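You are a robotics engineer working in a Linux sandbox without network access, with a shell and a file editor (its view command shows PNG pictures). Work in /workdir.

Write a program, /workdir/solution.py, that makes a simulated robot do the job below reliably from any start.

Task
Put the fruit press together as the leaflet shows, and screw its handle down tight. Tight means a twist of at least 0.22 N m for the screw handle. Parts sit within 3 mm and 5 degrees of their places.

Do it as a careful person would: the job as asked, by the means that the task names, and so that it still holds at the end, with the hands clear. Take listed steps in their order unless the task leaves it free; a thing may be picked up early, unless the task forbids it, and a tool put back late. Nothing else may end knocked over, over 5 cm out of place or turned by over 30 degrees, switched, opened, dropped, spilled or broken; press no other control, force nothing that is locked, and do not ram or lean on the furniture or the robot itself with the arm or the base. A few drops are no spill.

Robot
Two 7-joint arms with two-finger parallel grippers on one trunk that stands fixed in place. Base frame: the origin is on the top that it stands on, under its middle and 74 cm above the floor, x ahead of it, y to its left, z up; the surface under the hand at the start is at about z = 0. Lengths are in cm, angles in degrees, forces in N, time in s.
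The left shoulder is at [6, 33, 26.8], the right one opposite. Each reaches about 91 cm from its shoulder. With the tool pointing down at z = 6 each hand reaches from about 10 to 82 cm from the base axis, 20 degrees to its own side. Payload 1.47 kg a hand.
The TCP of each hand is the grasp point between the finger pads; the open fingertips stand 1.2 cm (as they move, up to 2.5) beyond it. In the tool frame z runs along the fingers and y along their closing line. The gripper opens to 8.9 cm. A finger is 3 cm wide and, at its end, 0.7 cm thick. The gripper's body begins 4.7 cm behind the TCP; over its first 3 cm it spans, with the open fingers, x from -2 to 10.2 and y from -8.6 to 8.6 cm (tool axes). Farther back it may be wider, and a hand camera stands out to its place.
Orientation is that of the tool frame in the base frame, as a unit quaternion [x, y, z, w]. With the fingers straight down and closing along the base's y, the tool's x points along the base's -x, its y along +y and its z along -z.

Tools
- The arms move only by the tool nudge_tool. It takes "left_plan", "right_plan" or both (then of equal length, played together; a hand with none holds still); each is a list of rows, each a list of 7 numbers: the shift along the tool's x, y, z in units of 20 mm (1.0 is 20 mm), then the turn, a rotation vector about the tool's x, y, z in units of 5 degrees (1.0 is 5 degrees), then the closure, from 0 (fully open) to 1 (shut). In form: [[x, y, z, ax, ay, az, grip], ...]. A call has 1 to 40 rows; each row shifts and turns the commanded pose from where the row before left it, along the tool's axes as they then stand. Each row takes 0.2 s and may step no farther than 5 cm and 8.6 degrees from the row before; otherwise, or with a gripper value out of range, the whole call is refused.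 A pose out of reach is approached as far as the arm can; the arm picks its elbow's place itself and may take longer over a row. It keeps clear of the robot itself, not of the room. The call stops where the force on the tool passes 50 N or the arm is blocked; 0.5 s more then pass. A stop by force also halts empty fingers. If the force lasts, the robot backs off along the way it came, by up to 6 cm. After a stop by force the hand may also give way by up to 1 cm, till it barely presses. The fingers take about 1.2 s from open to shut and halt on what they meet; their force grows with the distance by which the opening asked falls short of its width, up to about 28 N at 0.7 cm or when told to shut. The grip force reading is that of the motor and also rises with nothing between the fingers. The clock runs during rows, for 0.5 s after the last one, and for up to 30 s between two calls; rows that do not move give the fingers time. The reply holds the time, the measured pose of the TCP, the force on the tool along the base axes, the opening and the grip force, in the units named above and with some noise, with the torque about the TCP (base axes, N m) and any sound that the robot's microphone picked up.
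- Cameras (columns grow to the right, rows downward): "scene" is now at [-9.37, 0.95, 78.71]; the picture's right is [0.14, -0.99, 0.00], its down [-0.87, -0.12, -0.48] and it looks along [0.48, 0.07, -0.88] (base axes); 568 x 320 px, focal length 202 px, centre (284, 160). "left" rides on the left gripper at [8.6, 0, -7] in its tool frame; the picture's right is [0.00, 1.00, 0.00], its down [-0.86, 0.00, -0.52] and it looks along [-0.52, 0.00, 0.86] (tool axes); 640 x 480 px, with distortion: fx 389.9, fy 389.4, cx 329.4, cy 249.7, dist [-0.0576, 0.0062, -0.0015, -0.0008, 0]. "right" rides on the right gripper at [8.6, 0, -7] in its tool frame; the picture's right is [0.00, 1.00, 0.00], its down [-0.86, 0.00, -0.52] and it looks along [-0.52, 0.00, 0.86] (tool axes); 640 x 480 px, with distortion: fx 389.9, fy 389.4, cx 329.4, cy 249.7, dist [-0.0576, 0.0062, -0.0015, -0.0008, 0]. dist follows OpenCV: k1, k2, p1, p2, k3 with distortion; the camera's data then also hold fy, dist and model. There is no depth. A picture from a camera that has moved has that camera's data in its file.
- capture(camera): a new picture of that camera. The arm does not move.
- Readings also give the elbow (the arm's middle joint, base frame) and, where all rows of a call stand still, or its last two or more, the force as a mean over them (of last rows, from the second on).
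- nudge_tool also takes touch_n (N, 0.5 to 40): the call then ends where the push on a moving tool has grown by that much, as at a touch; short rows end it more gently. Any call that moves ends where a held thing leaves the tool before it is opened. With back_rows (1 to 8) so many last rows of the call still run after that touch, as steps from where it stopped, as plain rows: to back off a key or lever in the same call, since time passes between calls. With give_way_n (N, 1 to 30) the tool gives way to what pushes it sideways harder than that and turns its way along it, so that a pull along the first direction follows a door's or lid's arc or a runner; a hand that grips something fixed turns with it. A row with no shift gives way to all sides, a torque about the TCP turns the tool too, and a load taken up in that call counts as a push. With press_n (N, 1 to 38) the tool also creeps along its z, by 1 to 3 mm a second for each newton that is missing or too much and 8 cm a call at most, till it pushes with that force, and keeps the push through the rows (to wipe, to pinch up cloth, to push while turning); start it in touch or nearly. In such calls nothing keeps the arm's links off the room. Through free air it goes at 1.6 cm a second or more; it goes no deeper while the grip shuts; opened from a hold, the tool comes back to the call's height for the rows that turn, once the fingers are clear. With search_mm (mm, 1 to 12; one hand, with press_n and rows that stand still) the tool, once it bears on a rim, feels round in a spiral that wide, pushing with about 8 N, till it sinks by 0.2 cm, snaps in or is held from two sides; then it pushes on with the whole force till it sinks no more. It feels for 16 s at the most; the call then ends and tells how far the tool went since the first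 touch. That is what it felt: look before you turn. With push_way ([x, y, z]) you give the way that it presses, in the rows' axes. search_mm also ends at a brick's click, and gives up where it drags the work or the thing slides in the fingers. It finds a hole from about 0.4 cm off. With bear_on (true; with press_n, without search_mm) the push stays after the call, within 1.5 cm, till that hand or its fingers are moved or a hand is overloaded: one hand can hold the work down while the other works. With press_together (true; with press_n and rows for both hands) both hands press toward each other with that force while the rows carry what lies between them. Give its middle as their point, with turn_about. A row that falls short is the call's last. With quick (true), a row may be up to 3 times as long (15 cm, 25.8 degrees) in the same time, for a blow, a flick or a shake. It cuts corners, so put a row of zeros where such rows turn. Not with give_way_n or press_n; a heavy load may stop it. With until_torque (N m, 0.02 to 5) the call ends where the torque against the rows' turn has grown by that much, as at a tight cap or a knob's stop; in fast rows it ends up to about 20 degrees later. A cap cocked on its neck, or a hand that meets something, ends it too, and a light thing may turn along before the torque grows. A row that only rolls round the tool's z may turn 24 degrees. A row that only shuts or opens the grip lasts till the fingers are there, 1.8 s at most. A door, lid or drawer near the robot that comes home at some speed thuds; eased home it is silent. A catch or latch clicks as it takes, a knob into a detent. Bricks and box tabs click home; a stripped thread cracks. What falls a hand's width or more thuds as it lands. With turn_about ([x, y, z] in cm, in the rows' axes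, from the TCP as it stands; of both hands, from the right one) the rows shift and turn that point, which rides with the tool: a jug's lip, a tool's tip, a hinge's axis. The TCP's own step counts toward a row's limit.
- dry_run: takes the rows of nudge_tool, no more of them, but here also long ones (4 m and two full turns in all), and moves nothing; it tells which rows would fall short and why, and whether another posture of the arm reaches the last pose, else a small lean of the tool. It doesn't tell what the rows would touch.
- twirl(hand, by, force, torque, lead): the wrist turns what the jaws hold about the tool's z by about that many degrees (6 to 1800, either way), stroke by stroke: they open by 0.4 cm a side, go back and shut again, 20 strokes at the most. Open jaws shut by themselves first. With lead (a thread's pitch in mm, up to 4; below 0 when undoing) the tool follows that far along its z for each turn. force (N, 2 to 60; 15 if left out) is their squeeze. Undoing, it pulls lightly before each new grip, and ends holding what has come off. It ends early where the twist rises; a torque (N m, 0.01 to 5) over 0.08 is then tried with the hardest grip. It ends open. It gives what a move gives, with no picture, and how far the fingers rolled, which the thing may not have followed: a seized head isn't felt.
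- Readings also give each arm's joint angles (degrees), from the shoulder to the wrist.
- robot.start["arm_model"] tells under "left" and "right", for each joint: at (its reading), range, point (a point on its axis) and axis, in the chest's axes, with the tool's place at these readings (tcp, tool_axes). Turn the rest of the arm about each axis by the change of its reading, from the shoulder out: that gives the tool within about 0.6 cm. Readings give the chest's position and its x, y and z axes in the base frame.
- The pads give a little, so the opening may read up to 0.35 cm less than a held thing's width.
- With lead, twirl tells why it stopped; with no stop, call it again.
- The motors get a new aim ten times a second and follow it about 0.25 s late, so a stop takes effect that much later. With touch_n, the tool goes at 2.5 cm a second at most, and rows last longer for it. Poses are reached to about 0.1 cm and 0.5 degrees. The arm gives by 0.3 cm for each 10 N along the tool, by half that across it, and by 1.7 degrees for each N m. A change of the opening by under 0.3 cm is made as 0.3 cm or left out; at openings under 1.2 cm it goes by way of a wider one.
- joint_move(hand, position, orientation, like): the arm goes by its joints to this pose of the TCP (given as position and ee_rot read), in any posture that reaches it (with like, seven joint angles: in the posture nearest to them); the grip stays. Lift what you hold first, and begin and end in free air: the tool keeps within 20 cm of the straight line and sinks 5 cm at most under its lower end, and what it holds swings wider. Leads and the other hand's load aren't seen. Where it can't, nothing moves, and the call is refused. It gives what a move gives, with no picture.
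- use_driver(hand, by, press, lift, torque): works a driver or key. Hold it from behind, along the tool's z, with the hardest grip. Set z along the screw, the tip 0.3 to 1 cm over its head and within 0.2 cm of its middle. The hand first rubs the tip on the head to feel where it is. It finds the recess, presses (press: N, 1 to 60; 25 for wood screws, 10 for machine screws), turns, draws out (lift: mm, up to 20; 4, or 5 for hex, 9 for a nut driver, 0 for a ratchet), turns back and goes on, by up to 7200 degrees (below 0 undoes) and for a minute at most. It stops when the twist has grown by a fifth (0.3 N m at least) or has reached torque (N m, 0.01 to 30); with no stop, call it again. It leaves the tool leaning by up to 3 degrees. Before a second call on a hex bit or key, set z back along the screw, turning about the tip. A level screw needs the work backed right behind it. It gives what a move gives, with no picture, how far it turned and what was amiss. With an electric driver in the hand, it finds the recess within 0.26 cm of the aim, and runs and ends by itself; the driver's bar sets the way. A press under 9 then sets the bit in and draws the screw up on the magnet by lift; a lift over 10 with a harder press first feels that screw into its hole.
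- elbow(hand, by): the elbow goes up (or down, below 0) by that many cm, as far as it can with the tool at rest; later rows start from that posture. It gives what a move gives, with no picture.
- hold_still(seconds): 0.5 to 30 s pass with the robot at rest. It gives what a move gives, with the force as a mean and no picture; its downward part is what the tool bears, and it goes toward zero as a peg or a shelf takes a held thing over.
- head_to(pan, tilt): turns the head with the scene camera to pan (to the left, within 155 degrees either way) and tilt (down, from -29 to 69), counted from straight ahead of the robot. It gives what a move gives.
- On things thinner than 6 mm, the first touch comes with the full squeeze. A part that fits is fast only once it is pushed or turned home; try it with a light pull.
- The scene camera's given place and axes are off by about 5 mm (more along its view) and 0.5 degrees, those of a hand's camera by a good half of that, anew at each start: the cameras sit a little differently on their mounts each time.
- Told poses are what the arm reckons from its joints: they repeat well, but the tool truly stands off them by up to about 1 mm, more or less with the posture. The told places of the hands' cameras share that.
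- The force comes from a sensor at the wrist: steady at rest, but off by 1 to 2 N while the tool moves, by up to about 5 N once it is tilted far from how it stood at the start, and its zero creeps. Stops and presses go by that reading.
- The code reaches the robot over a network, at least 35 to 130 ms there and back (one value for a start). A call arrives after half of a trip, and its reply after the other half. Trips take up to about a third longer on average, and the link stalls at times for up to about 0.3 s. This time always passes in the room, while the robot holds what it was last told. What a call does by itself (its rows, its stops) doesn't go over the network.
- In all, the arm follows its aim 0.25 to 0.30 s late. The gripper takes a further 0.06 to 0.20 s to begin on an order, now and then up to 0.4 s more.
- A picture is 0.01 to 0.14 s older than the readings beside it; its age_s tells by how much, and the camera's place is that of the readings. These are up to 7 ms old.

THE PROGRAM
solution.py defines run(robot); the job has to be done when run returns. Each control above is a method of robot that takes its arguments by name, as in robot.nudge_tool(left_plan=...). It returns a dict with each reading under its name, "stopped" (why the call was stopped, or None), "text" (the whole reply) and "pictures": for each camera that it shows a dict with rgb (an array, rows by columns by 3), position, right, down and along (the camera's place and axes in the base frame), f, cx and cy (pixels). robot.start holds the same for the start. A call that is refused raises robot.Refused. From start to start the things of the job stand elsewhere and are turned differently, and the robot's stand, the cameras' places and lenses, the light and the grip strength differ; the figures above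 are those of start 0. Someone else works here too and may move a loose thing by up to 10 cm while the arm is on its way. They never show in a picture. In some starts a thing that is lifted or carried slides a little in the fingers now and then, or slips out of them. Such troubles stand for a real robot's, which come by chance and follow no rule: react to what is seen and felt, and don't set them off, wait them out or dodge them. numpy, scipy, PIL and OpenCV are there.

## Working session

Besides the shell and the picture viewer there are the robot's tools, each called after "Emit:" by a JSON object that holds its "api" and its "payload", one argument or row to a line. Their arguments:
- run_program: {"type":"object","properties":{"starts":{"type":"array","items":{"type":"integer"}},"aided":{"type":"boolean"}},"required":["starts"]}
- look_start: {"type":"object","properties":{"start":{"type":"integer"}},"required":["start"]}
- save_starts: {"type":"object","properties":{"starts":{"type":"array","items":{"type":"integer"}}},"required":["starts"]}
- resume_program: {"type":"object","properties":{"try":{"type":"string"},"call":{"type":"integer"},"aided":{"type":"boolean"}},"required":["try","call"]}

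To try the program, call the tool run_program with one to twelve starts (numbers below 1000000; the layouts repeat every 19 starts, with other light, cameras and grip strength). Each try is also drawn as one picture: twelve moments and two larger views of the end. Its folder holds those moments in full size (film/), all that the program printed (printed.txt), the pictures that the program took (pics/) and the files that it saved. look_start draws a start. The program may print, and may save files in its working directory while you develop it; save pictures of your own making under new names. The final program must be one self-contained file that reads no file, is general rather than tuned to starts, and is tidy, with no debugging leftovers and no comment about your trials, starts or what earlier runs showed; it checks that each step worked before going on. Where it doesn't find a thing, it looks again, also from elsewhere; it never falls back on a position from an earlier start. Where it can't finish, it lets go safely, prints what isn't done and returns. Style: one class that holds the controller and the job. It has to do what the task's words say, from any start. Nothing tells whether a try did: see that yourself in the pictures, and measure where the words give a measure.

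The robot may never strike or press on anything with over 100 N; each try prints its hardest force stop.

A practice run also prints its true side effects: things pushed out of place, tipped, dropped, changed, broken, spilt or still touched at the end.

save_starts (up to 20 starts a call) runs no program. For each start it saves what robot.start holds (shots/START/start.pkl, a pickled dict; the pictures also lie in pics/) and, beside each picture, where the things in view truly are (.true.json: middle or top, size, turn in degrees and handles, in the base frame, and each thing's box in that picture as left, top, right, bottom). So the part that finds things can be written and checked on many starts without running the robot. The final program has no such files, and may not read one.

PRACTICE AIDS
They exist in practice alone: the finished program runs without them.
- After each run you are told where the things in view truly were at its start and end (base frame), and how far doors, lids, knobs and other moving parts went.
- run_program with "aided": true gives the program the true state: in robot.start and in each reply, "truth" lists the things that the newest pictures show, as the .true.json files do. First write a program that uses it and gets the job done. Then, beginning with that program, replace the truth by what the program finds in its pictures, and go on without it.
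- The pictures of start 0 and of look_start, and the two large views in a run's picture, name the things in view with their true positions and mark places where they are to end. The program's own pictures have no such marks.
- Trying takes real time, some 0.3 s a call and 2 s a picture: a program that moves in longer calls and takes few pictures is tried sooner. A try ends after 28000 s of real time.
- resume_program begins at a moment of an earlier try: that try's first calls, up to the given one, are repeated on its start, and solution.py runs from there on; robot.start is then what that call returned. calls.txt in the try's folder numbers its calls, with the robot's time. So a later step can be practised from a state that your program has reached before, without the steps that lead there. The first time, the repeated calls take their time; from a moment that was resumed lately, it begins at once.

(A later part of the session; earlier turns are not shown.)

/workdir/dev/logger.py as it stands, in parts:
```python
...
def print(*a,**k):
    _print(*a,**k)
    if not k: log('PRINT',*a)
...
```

View /tmp/m1.png

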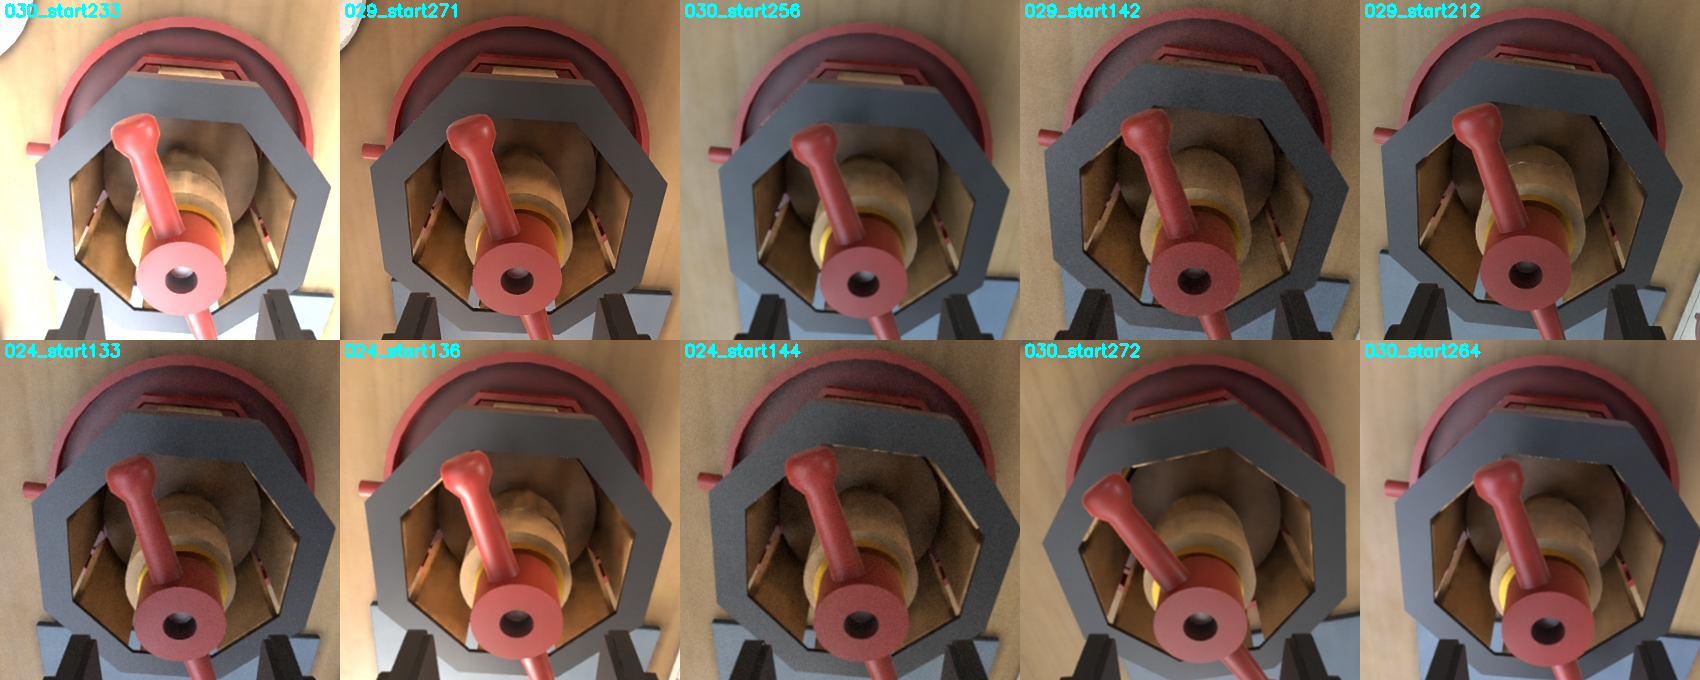

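View /tmp/m.png

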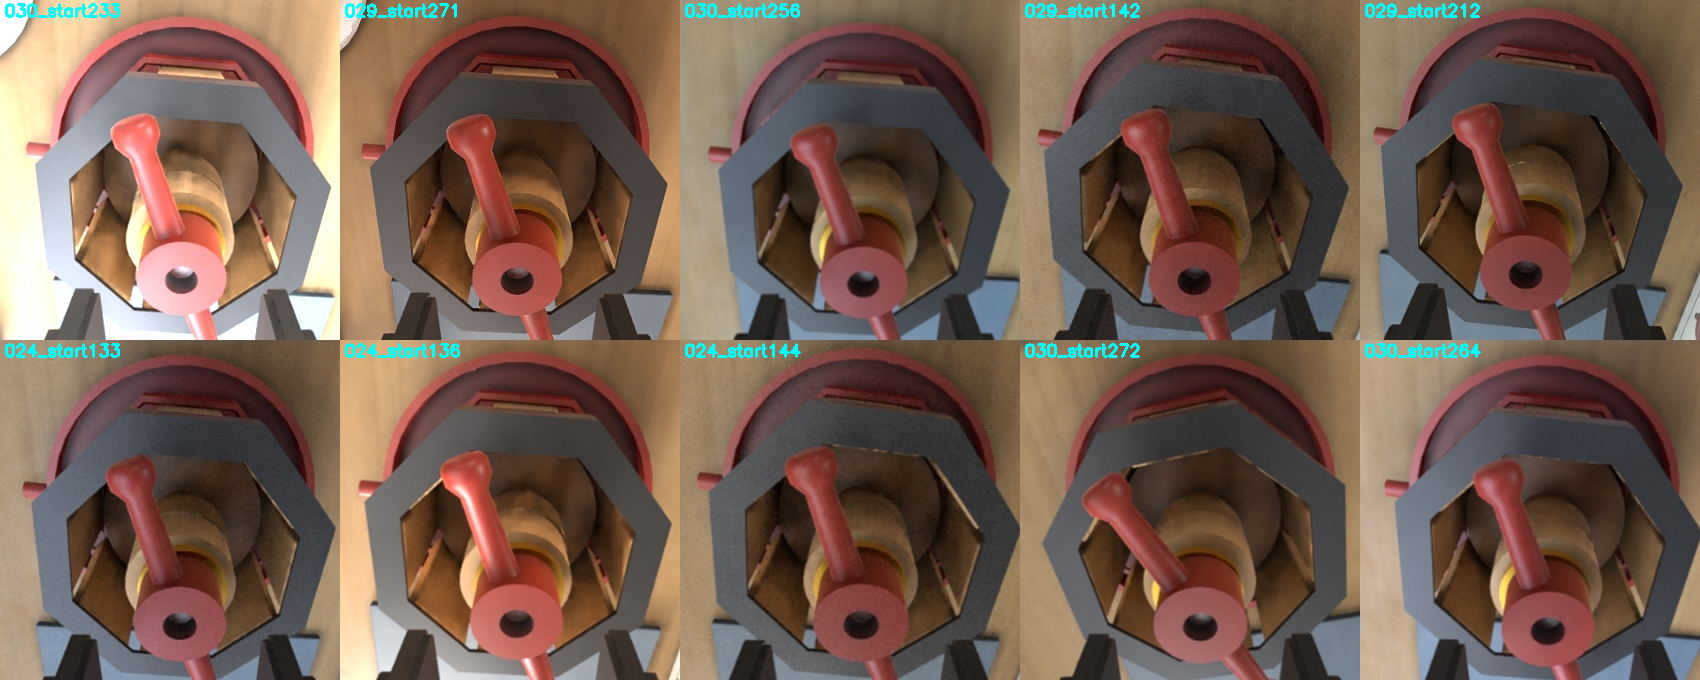

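```bash
cd /workdir; python3 - <<'E'
import cv2,glob,numpy as np
num=lambda f:int(f.split('/')[-1].split('_')[0])
def sheet(ims,c,f):
    while len(ims)%c: ims.append(ims[0]*0)
    cv2.imwrite(f,np.vstack([np.hstack(ims[i:i+c]) for i in range(0,len(ims),c)]))
def th(f,w,lab):
    im=cv2.resize(cv2.imread(f),(w,w*3//4),interpolation=cv2.INTER_AREA); cv2.putText(im,lab,(4,16),0,.5,(255,255,0),1); return im
ims=[]
for run in ('030_start233','029_start271','024_start133'):
    fs=sorted((f for f in glob.glob(f'runs/{run}/pics/*.png') if 'scene' not in f),key=num)
    lefts=[i for i,f in enumerate(fs) if 'left' in f and num(f)>100 and i+1<len(fs) and 'right' in fs[i+1]]
    i=lefts[0]
    ims+=[th(f,400,run[4:]+' '+f.split('/')[-1]) for f in fs[i:i+4]]
sheet(ims,4,'/tmp/m1.png')
fs=sorted(glob.glob('runs/030_start256/pics/*_left.png'),key=num)[6:]
sheet([th(f,200,str(num(f))) for f in fs],8,'/tmp/m.png')
E
```

```text
(no output)
```

View /tmp/m1.png

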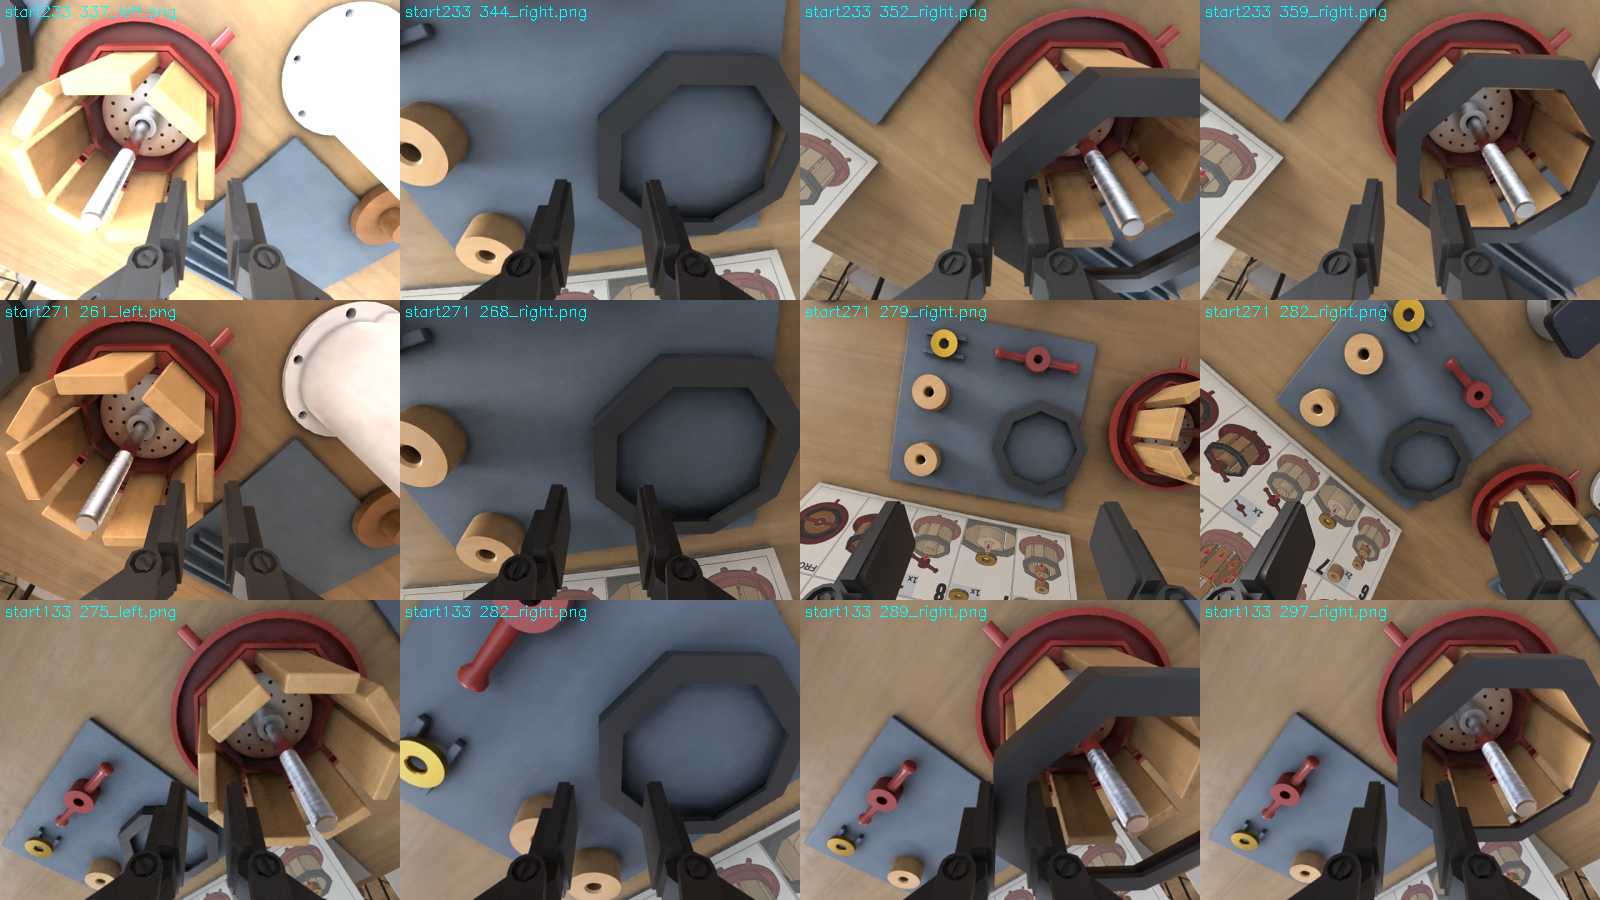

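View /tmp/m.png

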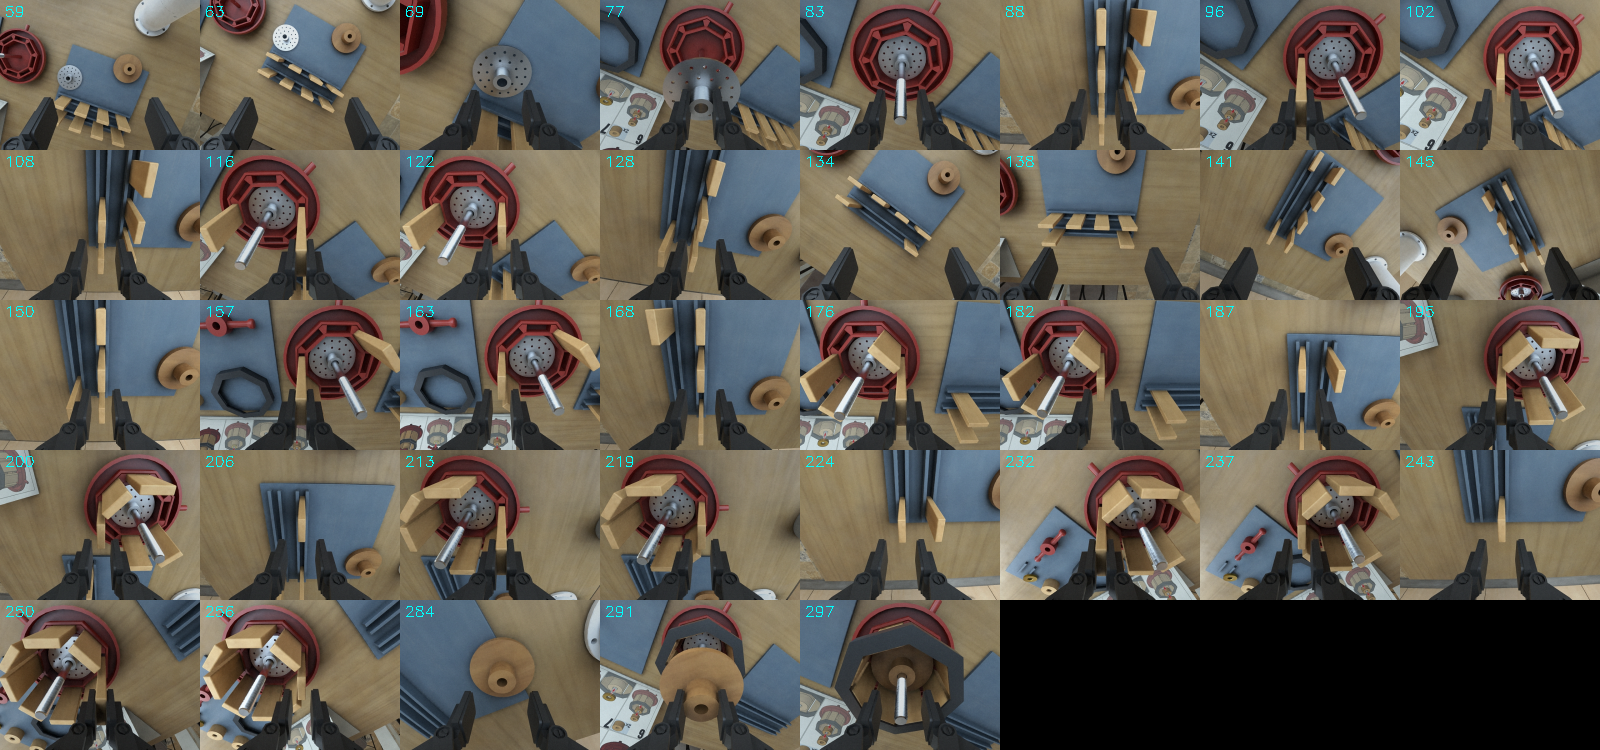

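Emit:
{"api": "run_program", "payload": {
  "starts": [300,301,302,303,304,305,306,307,308,309],
  "aided": false
}}

```text
start 300: the program ran to its end; ended at 828 s after 479 calls; force stops 0; side effects: none; picture: runs/031_start300/film.png
truly, at the start (base frame, cm): fruit press base middle [27.3, 11.3, 8.2], turned -83.0 degrees; basket stave middle [34.6, 48.4, 5.8], turned -90.0 degrees; basket stave middle [34.6, 41.8, 5.8], turned -90.0 degrees; basket stave middle [34.6, 35.2, 5.8], turned -90.0 degrees; basket stave middle [34.6, 28.6, 5.8], turned -90.0 degrees; basket stave middle [39.6, 48.4, 5.8], turned -90.0 degrees; basket stave middle [39.6, 41.8, 5.8], turned -90.0 degrees; basket stave middle [39.6, 35.2, 5.8], turned -90.0 degrees; basket stave middle [39.6, 28.6, 5.8], turned -90.0 degrees; basket hoop middle [33.8, -9.9, 1.7], turned 92.0 degrees; sieve disc middle [20.2, 33.7, 2.0], turned 14.0 degrees; pressing plate middle [22.0, 54.8, 2.5], turned -105.0 degrees; spacer block middle [38.5, -24.2, 2.1], turned 12.0 degrees; spacer block middle [27.6, -22.7, 2.1], turned -20.0 degrees; thrust washer middle [21.1, -22.5, 1.9], turned -90.0 degrees; screw handle middle [21.1, -9.0, 2.0], turned -90.0 degrees
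truly, at the end (base frame, cm): fruit press base middle [27.3, 11.3, 8.2], turned -83.0 degrees; basket stave middle [22.7, 10.7, 7.6], turned -83.0 degrees; basket stave middle [27.6, 17.0, 7.6], turned -174.0 degrees; basket stave middle [29.0, 5.9, 7.6], turned -173.0 degrees; basket stave middle [33.8, 12.1, 7.6], turned -83.0 degrees; basket stave middle [24.8, 7.0, 7.6], turned 142.0 degrees; basket stave middle [31.7, 15.8, 7.6], turned -38.0 degrees; basket stave middle [32.7, 8.0, 7.6], turned -128.0 degrees; basket stave middle [23.9, 14.9, 7.6], turned -128.0 degrees; basket hoop middle [28.3, 11.5, 12.1], turned 97.0 degrees; pressing plate middle [28.3, 11.4, 7.0], turned -177.0 degrees; spacer block middle [28.4, 11.5, 12.9], turned 50.0 degrees; spacer block middle [28.3, 11.5, 10.3], turned -12.0 degrees; thrust washer middle [28.3, 11.5, 14.5], turned -83.0 degrees; screw handle middle [28.3, 11.4, 16.0], turned -58.0 degrees; stave rack middle [29.6, 38.5, 1.3], turned -90.0 degrees
The press is put together and its handle is tight.

start 301: the program ran to its end; ended at 992 s after 545 calls; force stops 0; side effects: none; picture: runs/031_start301/film.png
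truly, at the start (base frame, cm): fruit press base middle [33.1, 11.5, 8.2], turned -85.0 degrees; basket stave middle [39.6, 48.4, 5.8], turned -90.0 degrees; basket stave middle [39.6, 41.8, 5.8], turned -90.0 degrees; basket stave middle [39.6, 35.2, 5.8], turned -90.0 degrees; basket stave middle [39.6, 28.6, 5.8], turned -90.0 degrees; basket stave middle [44.6, 48.4, 5.8], turned -90.0 degrees; basket stave middle [44.6, 41.8, 5.8], turned -90.0 degrees; basket stave middle [44.6, 35.2, 5.8], turned -90.0 degrees; basket stave middle [44.6, 28.6, 5.8], turned -90.0 degrees; basket hoop middle [39.4, -9.0, 1.7], turned -90.0 degrees; sieve disc middle [20.4, 30.9, 1.8], turned -34.0 degrees; pressing plate middle [28.2, 48.3, 2.8], turned 56.0 degrees; spacer block middle [43.1, -23.0, 2.1], turned -90.0 degrees; spacer block middle [34.8, -23.0, 2.1], turned -90.0 degrees; thrust washer middle [26.1, -22.5, 1.9], turned -90.0 degrees; screw handle middle [26.1, -9.0, 2.0], turned -90.0 degrees
truly, at the end (base frame, cm): fruit press base middle [33.1, 11.5, 8.2], turned -85.0 degrees; basket stave middle [33.5, 17.1, 7.6], turned -175.0 degrees; basket stave middle [37.6, 15.8, 7.6], turned -40.0 degrees; basket stave middle [29.7, 15.2, 7.6], turned -130.0 degrees; basket stave middle [39.6, 12.0, 7.6], turned -85.0 degrees; basket stave middle [30.4, 7.2, 7.6], turned 140.0 degrees; basket stave middle [34.5, 6.0, 7.6], turned -175.0 degrees; basket stave middle [38.3, 8.0, 7.6], turned -130.0 degrees; basket stave middle [28.4, 11.0, 7.6], turned -85.0 degrees; basket hoop middle [34.0, 11.5, 12.1], turned -85.0 degrees; pressing plate middle [34.0, 11.6, 7.0], turned -1.0 degrees; spacer block middle [34.1, 11.6, 10.3], turned -85.0 degrees; spacer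 block middle [33.9, 11.6, 12.9], turned -85.0 degrees; thrust washer middle [34.0, 11.6, 14.5], turned -85.0 degrees; screw handle middle [34.0, 11.6, 16.0], turned -63.0 degrees; stave rack middle [34.6, 38.5, 1.3], turned -90.0 degrees
Trying again, since the sieve disc slipped out of the fingers.
Trying again, since the stave won't go into its place.
The press is put together and its handle is tight.

start 302: the program ran to its end; ended at 782 s after 448 calls; force stops 0; side effects: none; picture: runs/031_start302/film.png
truly, at the start (base frame, cm): fruit press base middle [26.4, 12.0, 8.2], turned -90.0 degrees; basket stave middle [35.4, 49.3, 5.8], turned -89.0 degrees; basket stave middle [35.5, 42.7, 5.8], turned -89.0 degrees; basket stave middle [35.7, 36.2, 5.8], turned -89.0 degrees; basket stave middle [35.9, 29.6, 5.8], turned -89.0 degrees; basket stave middle [40.4, 49.5, 5.8], turned -89.0 degrees; basket stave middle [40.5, 42.9, 5.8], turned -89.0 degrees; basket stave middle [40.7, 36.3, 5.8], turned -89.0 degrees; basket stave middle [40.9, 29.7, 5.8], turned -89.0 degrees; basket hoop middle [35.0, -8.5, 1.7], turned -91.0 degrees; sieve disc middle [27.9, 28.7, 2.0], turned -16.0 degrees; pressing plate middle [19.8, 52.4, 2.8], turned 46.0 degrees; spacer block middle [38.5, -22.5, 2.1], turned -91.0 degrees; spacer block middle [28.8, -21.0, 2.1], turned 105.0 degrees; thrust washer middle [21.5, -21.8, 1.9], turned -91.0 degrees; screw handle middle [21.7, -8.3, 2.0], turned -91.0 degrees
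truly, at the end (base frame, cm): fruit press base middle [26.4, 12.0, 8.2], turned -90.0 degrees; basket stave middle [21.7, 12.0, 7.6], turned -90.0 degrees; basket stave middle [27.3, 17.6, 7.6], turned 179.0 degrees; basket stave middle [31.2, 16.0, 7.6], turned -45.0 degrees; basket stave middle [32.9, 12.0, 7.6], turned -90.0 degrees; basket stave middle [27.3, 6.4, 7.6], turned 180.0 degrees; basket stave middle [23.3, 8.1, 7.6], turned 135.0 degrees; basket stave middle [31.2, 8.0, 7.6], turned -135.0 degrees; basket hoop middle [27.2, 12.0, 12.1], turned -90.0 degrees; pressing plate middle [27.3, 12.1, 7.0], turned -24.0 degrees; spacer block middle [27.3, 12.0, 12.9], turned -75.0 degrees; spacer block middle [27.4, 12.1, 10.3], turned 119.0 degrees; thrust washer middle [27.2, 12.0, 14.5], turned -121.0 degrees; screw handle middle [27.3, 12.0, 16.0], turned -63.0 degrees; stave rack middle [30.6, 39.3, 1.3], turned -89.0 degrees
The press is put together and its handle is tight.

start 303: the program ran to its end; ended at 804 s after 484 calls; force stops 0; side effects: none; picture: runs/031_start303/film.png
truly, at the start (base frame, cm): fruit press base middle [28.2, 1.3, 8.2], turned -88.0 degrees; basket stave middle [34.6, 38.4, 5.8], turned -90.0 degrees; basket stave middle [34.6, 31.8, 5.8], turned -90.0 degrees; basket stave middle [34.6, 25.2, 5.8], turned -90.0 degrees; basket stave middle [34.6, 18.6, 5.8], turned -90.0 degrees; basket stave middle [39.6, 38.4, 5.8], turned -90.0 degrees; basket stave middle [39.6, 31.8, 5.8], turned -90.0 degrees; basket stave middle [39.6, 25.2, 5.8], turned -90.0 degrees; basket stave middle [39.6, 18.6, 5.8], turned -90.0 degrees; basket hoop middle [34.7, -18.8, 1.7], turned -90.0 degrees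; sieve disc middle [17.6, 21.5, 2.0], turned -135.0 degrees; pressing plate middle [17.8, 37.0, 2.8], turned -106.0 degrees; spacer block middle [38.4, -32.9, 2.1], turned -90.0 degrees; spacer block middle [31.1, -30.6, 2.1], turned -58.0 degrees; thrust washer middle [21.4, -32.3, 1.9], turned -90.0 degrees; screw handle middle [21.4, -18.8, 2.0], turned -90.0 degrees
truly, at the end (base frame, cm): fruit press base middle [28.2, 1.3, 8.2], turned -88.0 degrees; basket stave middle [25.3, -2.7, 7.6], turned 137.0 degrees; basket stave middle [23.5, 1.2, 7.6], turned -88.0 degrees; basket stave middle [29.3, -4.2, 7.6], turned -178.0 degrees; basket stave middle [34.7, 1.6, 7.6], turned -88.0 degrees; basket stave middle [28.9, 7.0, 7.6], turned -178.0 degrees; basket stave middle [25.0, 5.2, 7.6], turned -133.0 degrees; basket stave middle [33.2, -2.5, 7.6], turned -133.0 degrees; basket stave middle [32.9, 5.5, 7.6], turned 137.0 degrees; basket hoop middle [29.0, 1.3, 12.1], turned -88.0 degrees; pressing plate middle [29.0, 1.4, 7.0], turned 98.0 degrees; spacer block middle [29.1, 1.4, 10.3], turned -58.0 degrees; spacer block middle [29.0, 1.4, 12.9], turned -26.0 degrees; thrust washer middle [29.0, 1.4, 14.5], turned 17.0 degrees; screw handle middle [29.1, 1.4, 16.0], turned -66.0 degrees; stave rack middle [29.6, 28.5, 1.3], turned -90.0 degrees
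The press is put together and its handle is tight.

start 304: the program ran to its end; ended at 771 s after 481 calls; force stops 0; side effects: none; picture: runs/031_start304/film.png
truly, at the start (base frame, cm): fruit press base middle [33.1, 7.3, 8.2], turned -91.0 degrees; basket stave middle [40.2, 44.7, 5.8], turned -86.0 degrees; basket stave middle [40.7, 38.1, 5.8], turned -86.0 degrees; basket stave middle [41.1, 31.6, 5.8], turned -86.0 degrees; basket stave middle [41.6, 25.0, 5.8], turned -86.0 degrees; basket stave middle [45.2, 45.1, 5.8], turned -86.0 degrees; basket stave middle [45.7, 38.5, 5.8], turned -86.0 degrees; basket stave middle [46.1, 31.9, 5.8], turned -86.0 degrees; basket stave middle [46.6, 25.3, 5.8], turned -86.0 degrees; basket hoop middle [39.4, -14.0, 1.7], turned -90.0 degrees; sieve disc middle [22.0, 28.4, 1.8], turned -102.0 degrees; pressing plate middle [19.9, 46.6, 2.6], turned -76.0 degrees; spacer block middle [43.1, -28.0, 2.1], turned -90.0 degrees; spacer block middle [36.0, -26.1, 2.1], turned -105.0 degrees; thrust washer middle [26.1, -27.5, 1.9], turned -90.0 degrees; screw handle middle [26.1, -14.0, 2.0], turned -90.0 degrees
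truly, at the end (base frame, cm): fruit press base middle [33.1, 7.4, 8.2], turned -91.0 degrees; basket stave middle [34.1, 13.0, 7.6], turned 179.0 degrees; basket stave middle [28.4, 7.5, 7.6], turned -91.0 degrees; basket stave middle [30.1, 11.4, 7.6], turned -136.0 degrees; basket stave middle [33.9, 1.8, 7.6], turned 179.0 degrees; basket stave middle [38.0, 11.2, 7.6], turned -46.0 degrees; basket stave middle [37.9, 3.3, 7.6], turned -136.0 degrees; basket stave middle [29.9, 3.5, 7.6], turned 134.0 degrees; basket stave middle [39.6, 7.2, 7.6], turned -91.0 degrees; basket hoop middle [33.9, 7.3, 12.1], turned -91.0 degrees; pressing plate middle [34.0, 7.3, 7.0], turned -158.0 degrees; spacer block middle [33.9, 7.3, 10.3], turned -76.0 degrees; spacer block middle [33.9, 7.4, 12.9], turned -76.0 degrees; thrust washer middle [34.0, 7.3, 14.5], turned -62.0 degrees; screw handle middle [34.0, 7.3, 16.0], turned -69.0 degrees; stave rack middle [35.9, 34.5, 1.3], turned -86.0 degrees
The press is put together and its handle is tight.

start 305: the program ran to its end; ended at 776 s after 500 calls; force stops 0; side effects: none; picture: runs/031_start305/film.png
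truly, at the start (base frame, cm): fruit press base middle [26.6, 11.0, 8.2], turned -88.0 degrees; basket stave middle [34.6, 48.4, 5.8], turned -90.0 degrees; basket stave middle [34.6, 41.8, 5.8], turned -90.0 degrees; basket stave middle [34.6, 35.2, 5.8], turned -90.0 degrees; basket stave middle [34.6, 28.6, 5.8], turned -90.0 degrees; basket stave middle [39.6, 48.4, 5.8], turned -90.0 degrees; basket stave middle [39.6, 41.8, 5.8], turned -90.0 degrees; basket stave middle [39.6, 35.2, 5.8], turned -90.0 degrees; basket stave middle [39.6, 28.6, 5.8], turned -90.0 degrees; basket hoop middle [34.4, -9.0, 1.7], turned -90.0 degrees; sieve disc middle [21.0, 26.6, 2.0], turned 89.0 degrees; pressing plate middle [19.3, 43.0, 2.8], turned 70.0 degrees; spacer block middle [38.1, -23.0, 2.1], turned -90.0 degrees; spacer block middle [29.8, -23.0, 2.1], turned -90.0 degrees; thrust washer middle [21.3, -24.2, 1.9], turned 12.0 degrees; screw handle middle [21.1, -9.0, 2.0], turned -90.0 degrees
truly, at the end (base frame, cm): fruit press base middle [26.6, 11.0, 8.2], turned -88.0 degrees; basket stave middle [23.5, 14.9, 7.6], turned -133.0 degrees; basket stave middle [33.1, 11.2, 7.6], turned -88.0 degrees; basket stave middle [27.4, 16.6, 7.6], turned -178.0 degrees; basket stave middle [23.7, 7.0, 7.6], turned 137.0 degrees; basket stave middle [21.9, 10.9, 7.6], turned -88.0 degrees; basket stave middle [31.4, 15.1, 7.6], turned -44.0 degrees; basket stave middle [31.6, 7.2, 7.6], turned -133.0 degrees; basket stave middle [27.7, 5.5, 7.6], turned -178.0 degrees; basket hoop middle [27.5, 11.1, 12.1], turned -88.0 degrees; pressing plate middle [27.6, 11.0, 7.0], turned 14.0 degrees; spacer block middle [27.5, 11.1, 12.9], turned -58.0 degrees; spacer block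 middle [27.5, 11.1, 10.3], turned -73.0 degrees; thrust washer middle [27.6, 11.1, 14.5], turned 27.0 degrees; screw handle middle [27.5, 11.0, 16.0], turned -65.0 degrees; stave rack middle [29.6, 38.5, 1.3], turned -90.0 degrees
The press is put together and its handle is tight.

start 306: the program ran to its end; ended at 1319 s after 646 calls; force stops 0; side effects: none; picture: runs/031_start306/film.png
truly, at the start (base frame, cm): fruit press base middle [31.4, 2.0, 8.2], turned -90.0 degrees; basket stave middle [41.2, 39.3, 5.8], turned -88.0 degrees; basket stave middle [41.5, 32.7, 5.8], turned -88.0 degrees; basket stave middle [41.8, 26.1, 5.8], turned -88.0 degrees; basket stave middle [42.0, 19.5, 5.8], turned -88.0 degrees; basket stave middle [46.2, 39.5, 5.8], turned -88.0 degrees; basket stave middle [46.5, 32.9, 5.8], turned -88.0 degrees; basket stave middle [46.8, 26.3, 5.8], turned -88.0 degrees; basket stave middle [47.0, 19.7, 5.8], turned -88.0 degrees; basket hoop middle [40.1, -18.3, 1.7], turned 169.0 degrees; sieve disc middle [28.2, 20.2, 2.0], turned -68.0 degrees; pressing plate middle [29.6, 38.1, 2.8], turned 83.0 degrees; spacer block middle [43.5, -30.8, 2.1], turned 2.0 degrees; spacer block middle [34.8, -33.0, 2.1], turned -90.0 degrees; thrust washer middle [26.1, -32.5, 1.9], turned -90.0 degrees; screw handle middle [26.1, -19.0, 2.0], turned -90.0 degrees
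truly, at the end (base frame, cm): fruit press base middle [31.4, 2.0, 8.2], turned -90.0 degrees; basket stave middle [26.7, 2.0, 7.6], turned -90.0 degrees; basket stave middle [36.3, 5.9, 7.6], turned 135.0 degrees; basket stave middle [28.4, 5.9, 7.6], turned -135.0 degrees; basket stave middle [32.3, -3.6, 7.6], turned -180.0 degrees; basket stave middle [28.3, -2.0, 7.6], turned 135.0 degrees; basket stave middle [36.2, -2.0, 7.6], turned -135.0 degrees; basket stave middle [32.3, 7.6, 7.6], turned 180.0 degrees; basket stave middle [37.9, 2.0, 7.6], turned -90.0 degrees; basket hoop middle [32.3, 2.0, 12.1], turned 180.0 degrees; pressing plate middle [32.3, 2.0, 7.0], turned 56.0 degrees; spacer block middle [32.3, 2.0, 10.3], turned 32.0 degrees; spacer block middle [32.3, 1.9, 12.9], turned -57.0 degrees; thrust washer middle [32.3, 2.0, 14.5], turned 31.0 degrees; screw handle middle [32.3, 2.0, 16.0], turned -67.0 degrees; stave rack middle [36.6, 29.2, 1.3], turned -88.0 degrees
Trying again, since the stave slipped out of the fingers.
Trying again, since the spacer block slipped out of the fingers.
Trying again, since the washer slipped out of the fingers.
Trying again, since the washer doesn't lie as it did.
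Trying again, since the washer doesn't lie as it did.
Trying again, since the washer doesn't lie as it did.
Trying again, since the washer doesn't lie as it did.
Trying again, since the washer doesn't lie as it did.
The press is put together and its handle is tight.

start 307: the program ran to its end; ended at 956 s after 501 calls; force stops 0; side effects: none; picture: runs/031_start307/film.png
truly, at the start (base frame, cm): fruit press base middle [32.4, -4.2, 8.2], turned -88.0 degrees; basket stave middle [41.4, 35.6, 5.8], turned -89.0 degrees; basket stave middle [41.6, 29.0, 5.8], turned -89.0 degrees; basket stave middle [41.7, 22.4, 5.8], turned -89.0 degrees; basket stave middle [41.8, 15.8, 5.8], turned -89.0 degrees; basket stave middle [46.4, 35.7, 5.8], turned -89.0 degrees; basket stave middle [46.5, 29.1, 5.8], turned -89.0 degrees; basket stave middle [46.7, 22.5, 5.8], turned -89.0 degrees; basket stave middle [46.8, 15.9, 5.8], turned -89.0 degrees; basket hoop middle [41.3, -27.3, 1.7], turned -87.0 degrees; sieve disc middle [30.8, 18.7, 2.0], turned -89.0 degrees; pressing plate middle [27.7, 37.3, 2.8], turned 145.0 degrees; spacer block middle [43.1, -38.0, 2.1], turned -90.0 degrees; spacer block middle [34.8, -38.0, 2.1], turned -90.0 degrees; thrust washer middle [26.1, -37.5, 1.9], turned -90.0 degrees; screw handle middle [26.1, -24.0, 2.0], turned -90.0 degrees
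truly, at the end (base frame, cm): fruit press base middle [32.4, -4.2, 8.2], turned -88.0 degrees; basket stave middle [33.1, 1.4, 7.6], turned -178.0 degrees; basket stave middle [29.5, -8.3, 7.6], turned 137.0 degrees; basket stave middle [29.3, -0.3, 7.6], turned -134.0 degrees; basket stave middle [33.5, -9.8, 7.6], turned -178.0 degrees; basket stave middle [38.9, -4.1, 7.6], turned -88.0 degrees; basket stave middle [27.8, -4.4, 7.6], turned -88.0 degrees; basket stave middle [37.4, -8.1, 7.6], turned -133.0 degrees; basket stave middle [37.2, -0.1, 7.6], turned 137.0 degrees; basket hoop middle [33.2, -4.2, 12.1], turned -88.0 degrees; pressing plate middle [33.4, -4.3, 7.0], turned 95.0 degrees; spacer block middle [33.3, -4.2, 12.9], turned -58.0 degrees; spacer block middle [33.2, -4.2, 10.3], turned -88.0 degrees; screw handle middle [33.3, -4.2, 16.0], turned -66.0 degrees; hoop board middle [34.6, -29.5, 0.8], turned -90.0 degrees
Trying again, since the stave doesn't lie as it did.
Trying again, since the stave doesn't lie as it did.
Trying again, since the pressing plate slipped out of the fingers.
The press is put together and its handle is tight.

start 308: the program ran to its end; ended at 809 s after 447 calls; force stops 0; side effects: none; picture: runs/031_start308/film.png
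truly, at the start (base frame, cm): fruit press base middle [31.4, 12.0, 8.2], turned -90.0 degrees; basket stave middle [40.3, 49.1, 5.8], turned -88.0 degrees; basket stave middle [40.5, 42.5, 5.8], turned -88.0 degrees; basket stave middle [40.8, 35.9, 5.8], turned -88.0 degrees; basket stave middle [41.0, 29.3, 5.8], turned -88.0 degrees; basket stave middle [45.3, 49.3, 5.8], turned -88.0 degrees; basket stave middle [45.5, 42.7, 5.8], turned -88.0 degrees; basket stave middle [45.8, 36.1, 5.8], turned -88.0 degrees; basket stave middle [46.0, 29.5, 5.8], turned -88.0 degrees; basket hoop middle [39.8, -6.4, 1.7], turned -166.0 degrees; sieve disc middle [21.3, 31.8, 1.8], turned -89.0 degrees; spacer block middle [44.3, -22.2, 2.1], turned 163.0 degrees; spacer block middle [34.8, -23.0, 2.1], turned -90.0 degrees; thrust washer middle [26.1, -22.5, 1.9], turned -90.0 degrees; screw handle middle [26.1, -9.0, 2.0], turned -90.0 degrees; fruit press leaflet middle [60.3, -15.3, 13.3], turned -93.0 degrees
truly, at the end (base frame, cm): fruit press base middle [31.4, 12.0, 8.2], turned -90.0 degrees; basket stave middle [32.3, 17.6, 7.6], turned 179.0 degrees; basket stave middle [28.3, 8.0, 7.6], turned 135.0 degrees; basket stave middle [32.3, 6.4, 7.6], turned 180.0 degrees; basket stave middle [37.9, 12.0, 7.6], turned -90.0 degrees; basket stave middle [26.7, 12.0, 7.6], turned -90.0 degrees; basket stave middle [36.3, 15.9, 7.6], turned -45.0 degrees; basket stave middle [36.2, 8.0, 7.6], turned -135.0 degrees; basket stave middle [28.4, 16.0, 7.6], turned -135.0 degrees; basket hoop middle [32.3, 12.1, 12.1], turned -180.0 degrees; pressing plate middle [32.2, 12.0, 7.0], turned -25.0 degrees; spacer block middle [32.3, 12.0, 12.9], turned 178.0 degrees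; spacer block middle [32.3, 12.1, 10.3], turned -75.0 degrees; thrust washer middle [32.2, 12.0, 14.5], turned -75.0 degrees; screw handle middle [32.3, 12.0, 16.0], turned -68.0 degrees; stave rack middle [35.6, 39.0, 1.3], turned -88.0 degrees
The press is put together and its handle is tight.

start 309: the program ran to its end; ended at 985 s after 506 calls; force stops 0; side effects: none; picture: runs/031_start309/film.png
truly, at the start (base frame, cm): fruit press base middle [21.4, 22.0, 8.2], turned -90.0 degrees; basket stave middle [29.9, 60.1, 5.8], turned -86.0 degrees; basket stave middle [30.3, 53.5, 5.8], turned -86.0 degrees; basket stave middle [30.8, 46.9, 5.8], turned -86.0 degrees; basket stave middle [31.2, 40.3, 5.8], turned -86.0 degrees; basket stave middle [34.9, 60.4, 5.8], turned -86.0 degrees; basket stave middle [35.3, 53.8, 5.8], turned -86.0 degrees; basket stave middle [36.2, 40.6, 5.8], turned -86.0 degrees; basket hoop middle [28.5, 4.0, 1.7], turned -13.0 degrees; sieve disc middle [19.2, 39.6, 2.0], turned -128.0 degrees; pressing plate middle [10.9, 53.4, 2.6], turned -56.0 degrees; spacer block middle [33.1, -13.0, 2.1], turned -90.0 degrees; spacer block middle [23.3, -13.2, 2.1], turned 134.0 degrees; thrust washer middle [16.1, -12.5, 1.9], turned -90.0 degrees; screw handle middle [16.1, 1.0, 2.0], turned -90.0 degrees; fruit press leaflet middle [50.7, -9.3, 13.3], turned -92.0 degrees
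truly, at the end (base frame, cm): fruit press base middle [21.4, 22.0, 8.2], turned -90.0 degrees; basket stave middle [18.4, 26.0, 7.6], turned -135.0 degrees; basket stave middle [22.3, 27.6, 7.6], turned 0.0 degrees; basket stave middle [18.3, 18.1, 7.6], turned -45.0 degrees; basket stave middle [22.3, 16.4, 7.6], turned 180.0 degrees; basket stave middle [16.7, 22.0, 7.6], turned -90.0 degrees; basket stave middle [26.3, 18.0, 7.6], turned -135.0 degrees; basket stave middle [27.9, 22.0, 7.6], turned -90.0 degrees; basket stave middle [26.3, 26.0, 7.6], turned -45.0 degrees; basket hoop middle [22.3, 22.0, 12.1], turned 45.0 degrees; pressing plate middle [22.2, 22.0, 7.0], turned 156.0 degrees; spacer block middle [22.2, 22.0, 12.9], turned 93.0 degrees; spacer block middle [22.3, 22.0, 10.3], turned -67.0 degrees; thrust washer middle [22.3, 21.9, 14.5], turned 59.0 degrees; screw handle middle [22.3, 22.0, 16.0], turned 112.0 degrees; stave rack middle [25.5, 49.9, 1.3], turned -86.0 degrees
Trying again, since the stave doesn't lie as it did.
Trying again, since the stave slipped out of the fingers.
The press is put together and its handle is tight.
```

```bash
cd /workdir; for r in runs/02[34]_* runs/029_* runs/03[01]_*; do n=$(grep -c "lie as it did" $r/printed.txt); [ $n -gt 0 ] && echo $r $n; done
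cat > dev/strip.py <<'E'
import cv2,glob,sys,numpy as np
num=lambda f:int(f.split('/')[-1].split('_')[0])
run,a,b,w,c=sys.argv[1],*map(int,sys.argv[2:6])
fs=[f for f in sorted((f for f in glob.glob(f'runs/{run}/pics/*.png') if 'scene' not in f),key=num) if a<=num(f)<=b]
ims=[]
for f in fs:
    im=cv2.resize(cv2.imread(f),(w,w*3//4),interpolation=cv2.INTER_AREA); cv2.putText(im,f.split('/')[-1][:5],(4,16),0,.5,(255,255,0),1); ims.append(im)
while len(ims)%c: ims.append(ims[0]*0)
cv2.imwrite(sys.argv[6] if len(sys.argv)>6 else '/tmp/m.png',np.vstack([np.hstack(ims[i:i+c]) for i in range(0,len(ims),c)])); print(len(fs))
E
python3 dev/strip.py 031_start306 400 600 200 8
```

```text
runs/029_start233 2
runs/030_start233 3
runs/030_start256 1
runs/031_start306 5
runs/031_start307 2
runs/031_start309 1
44
```

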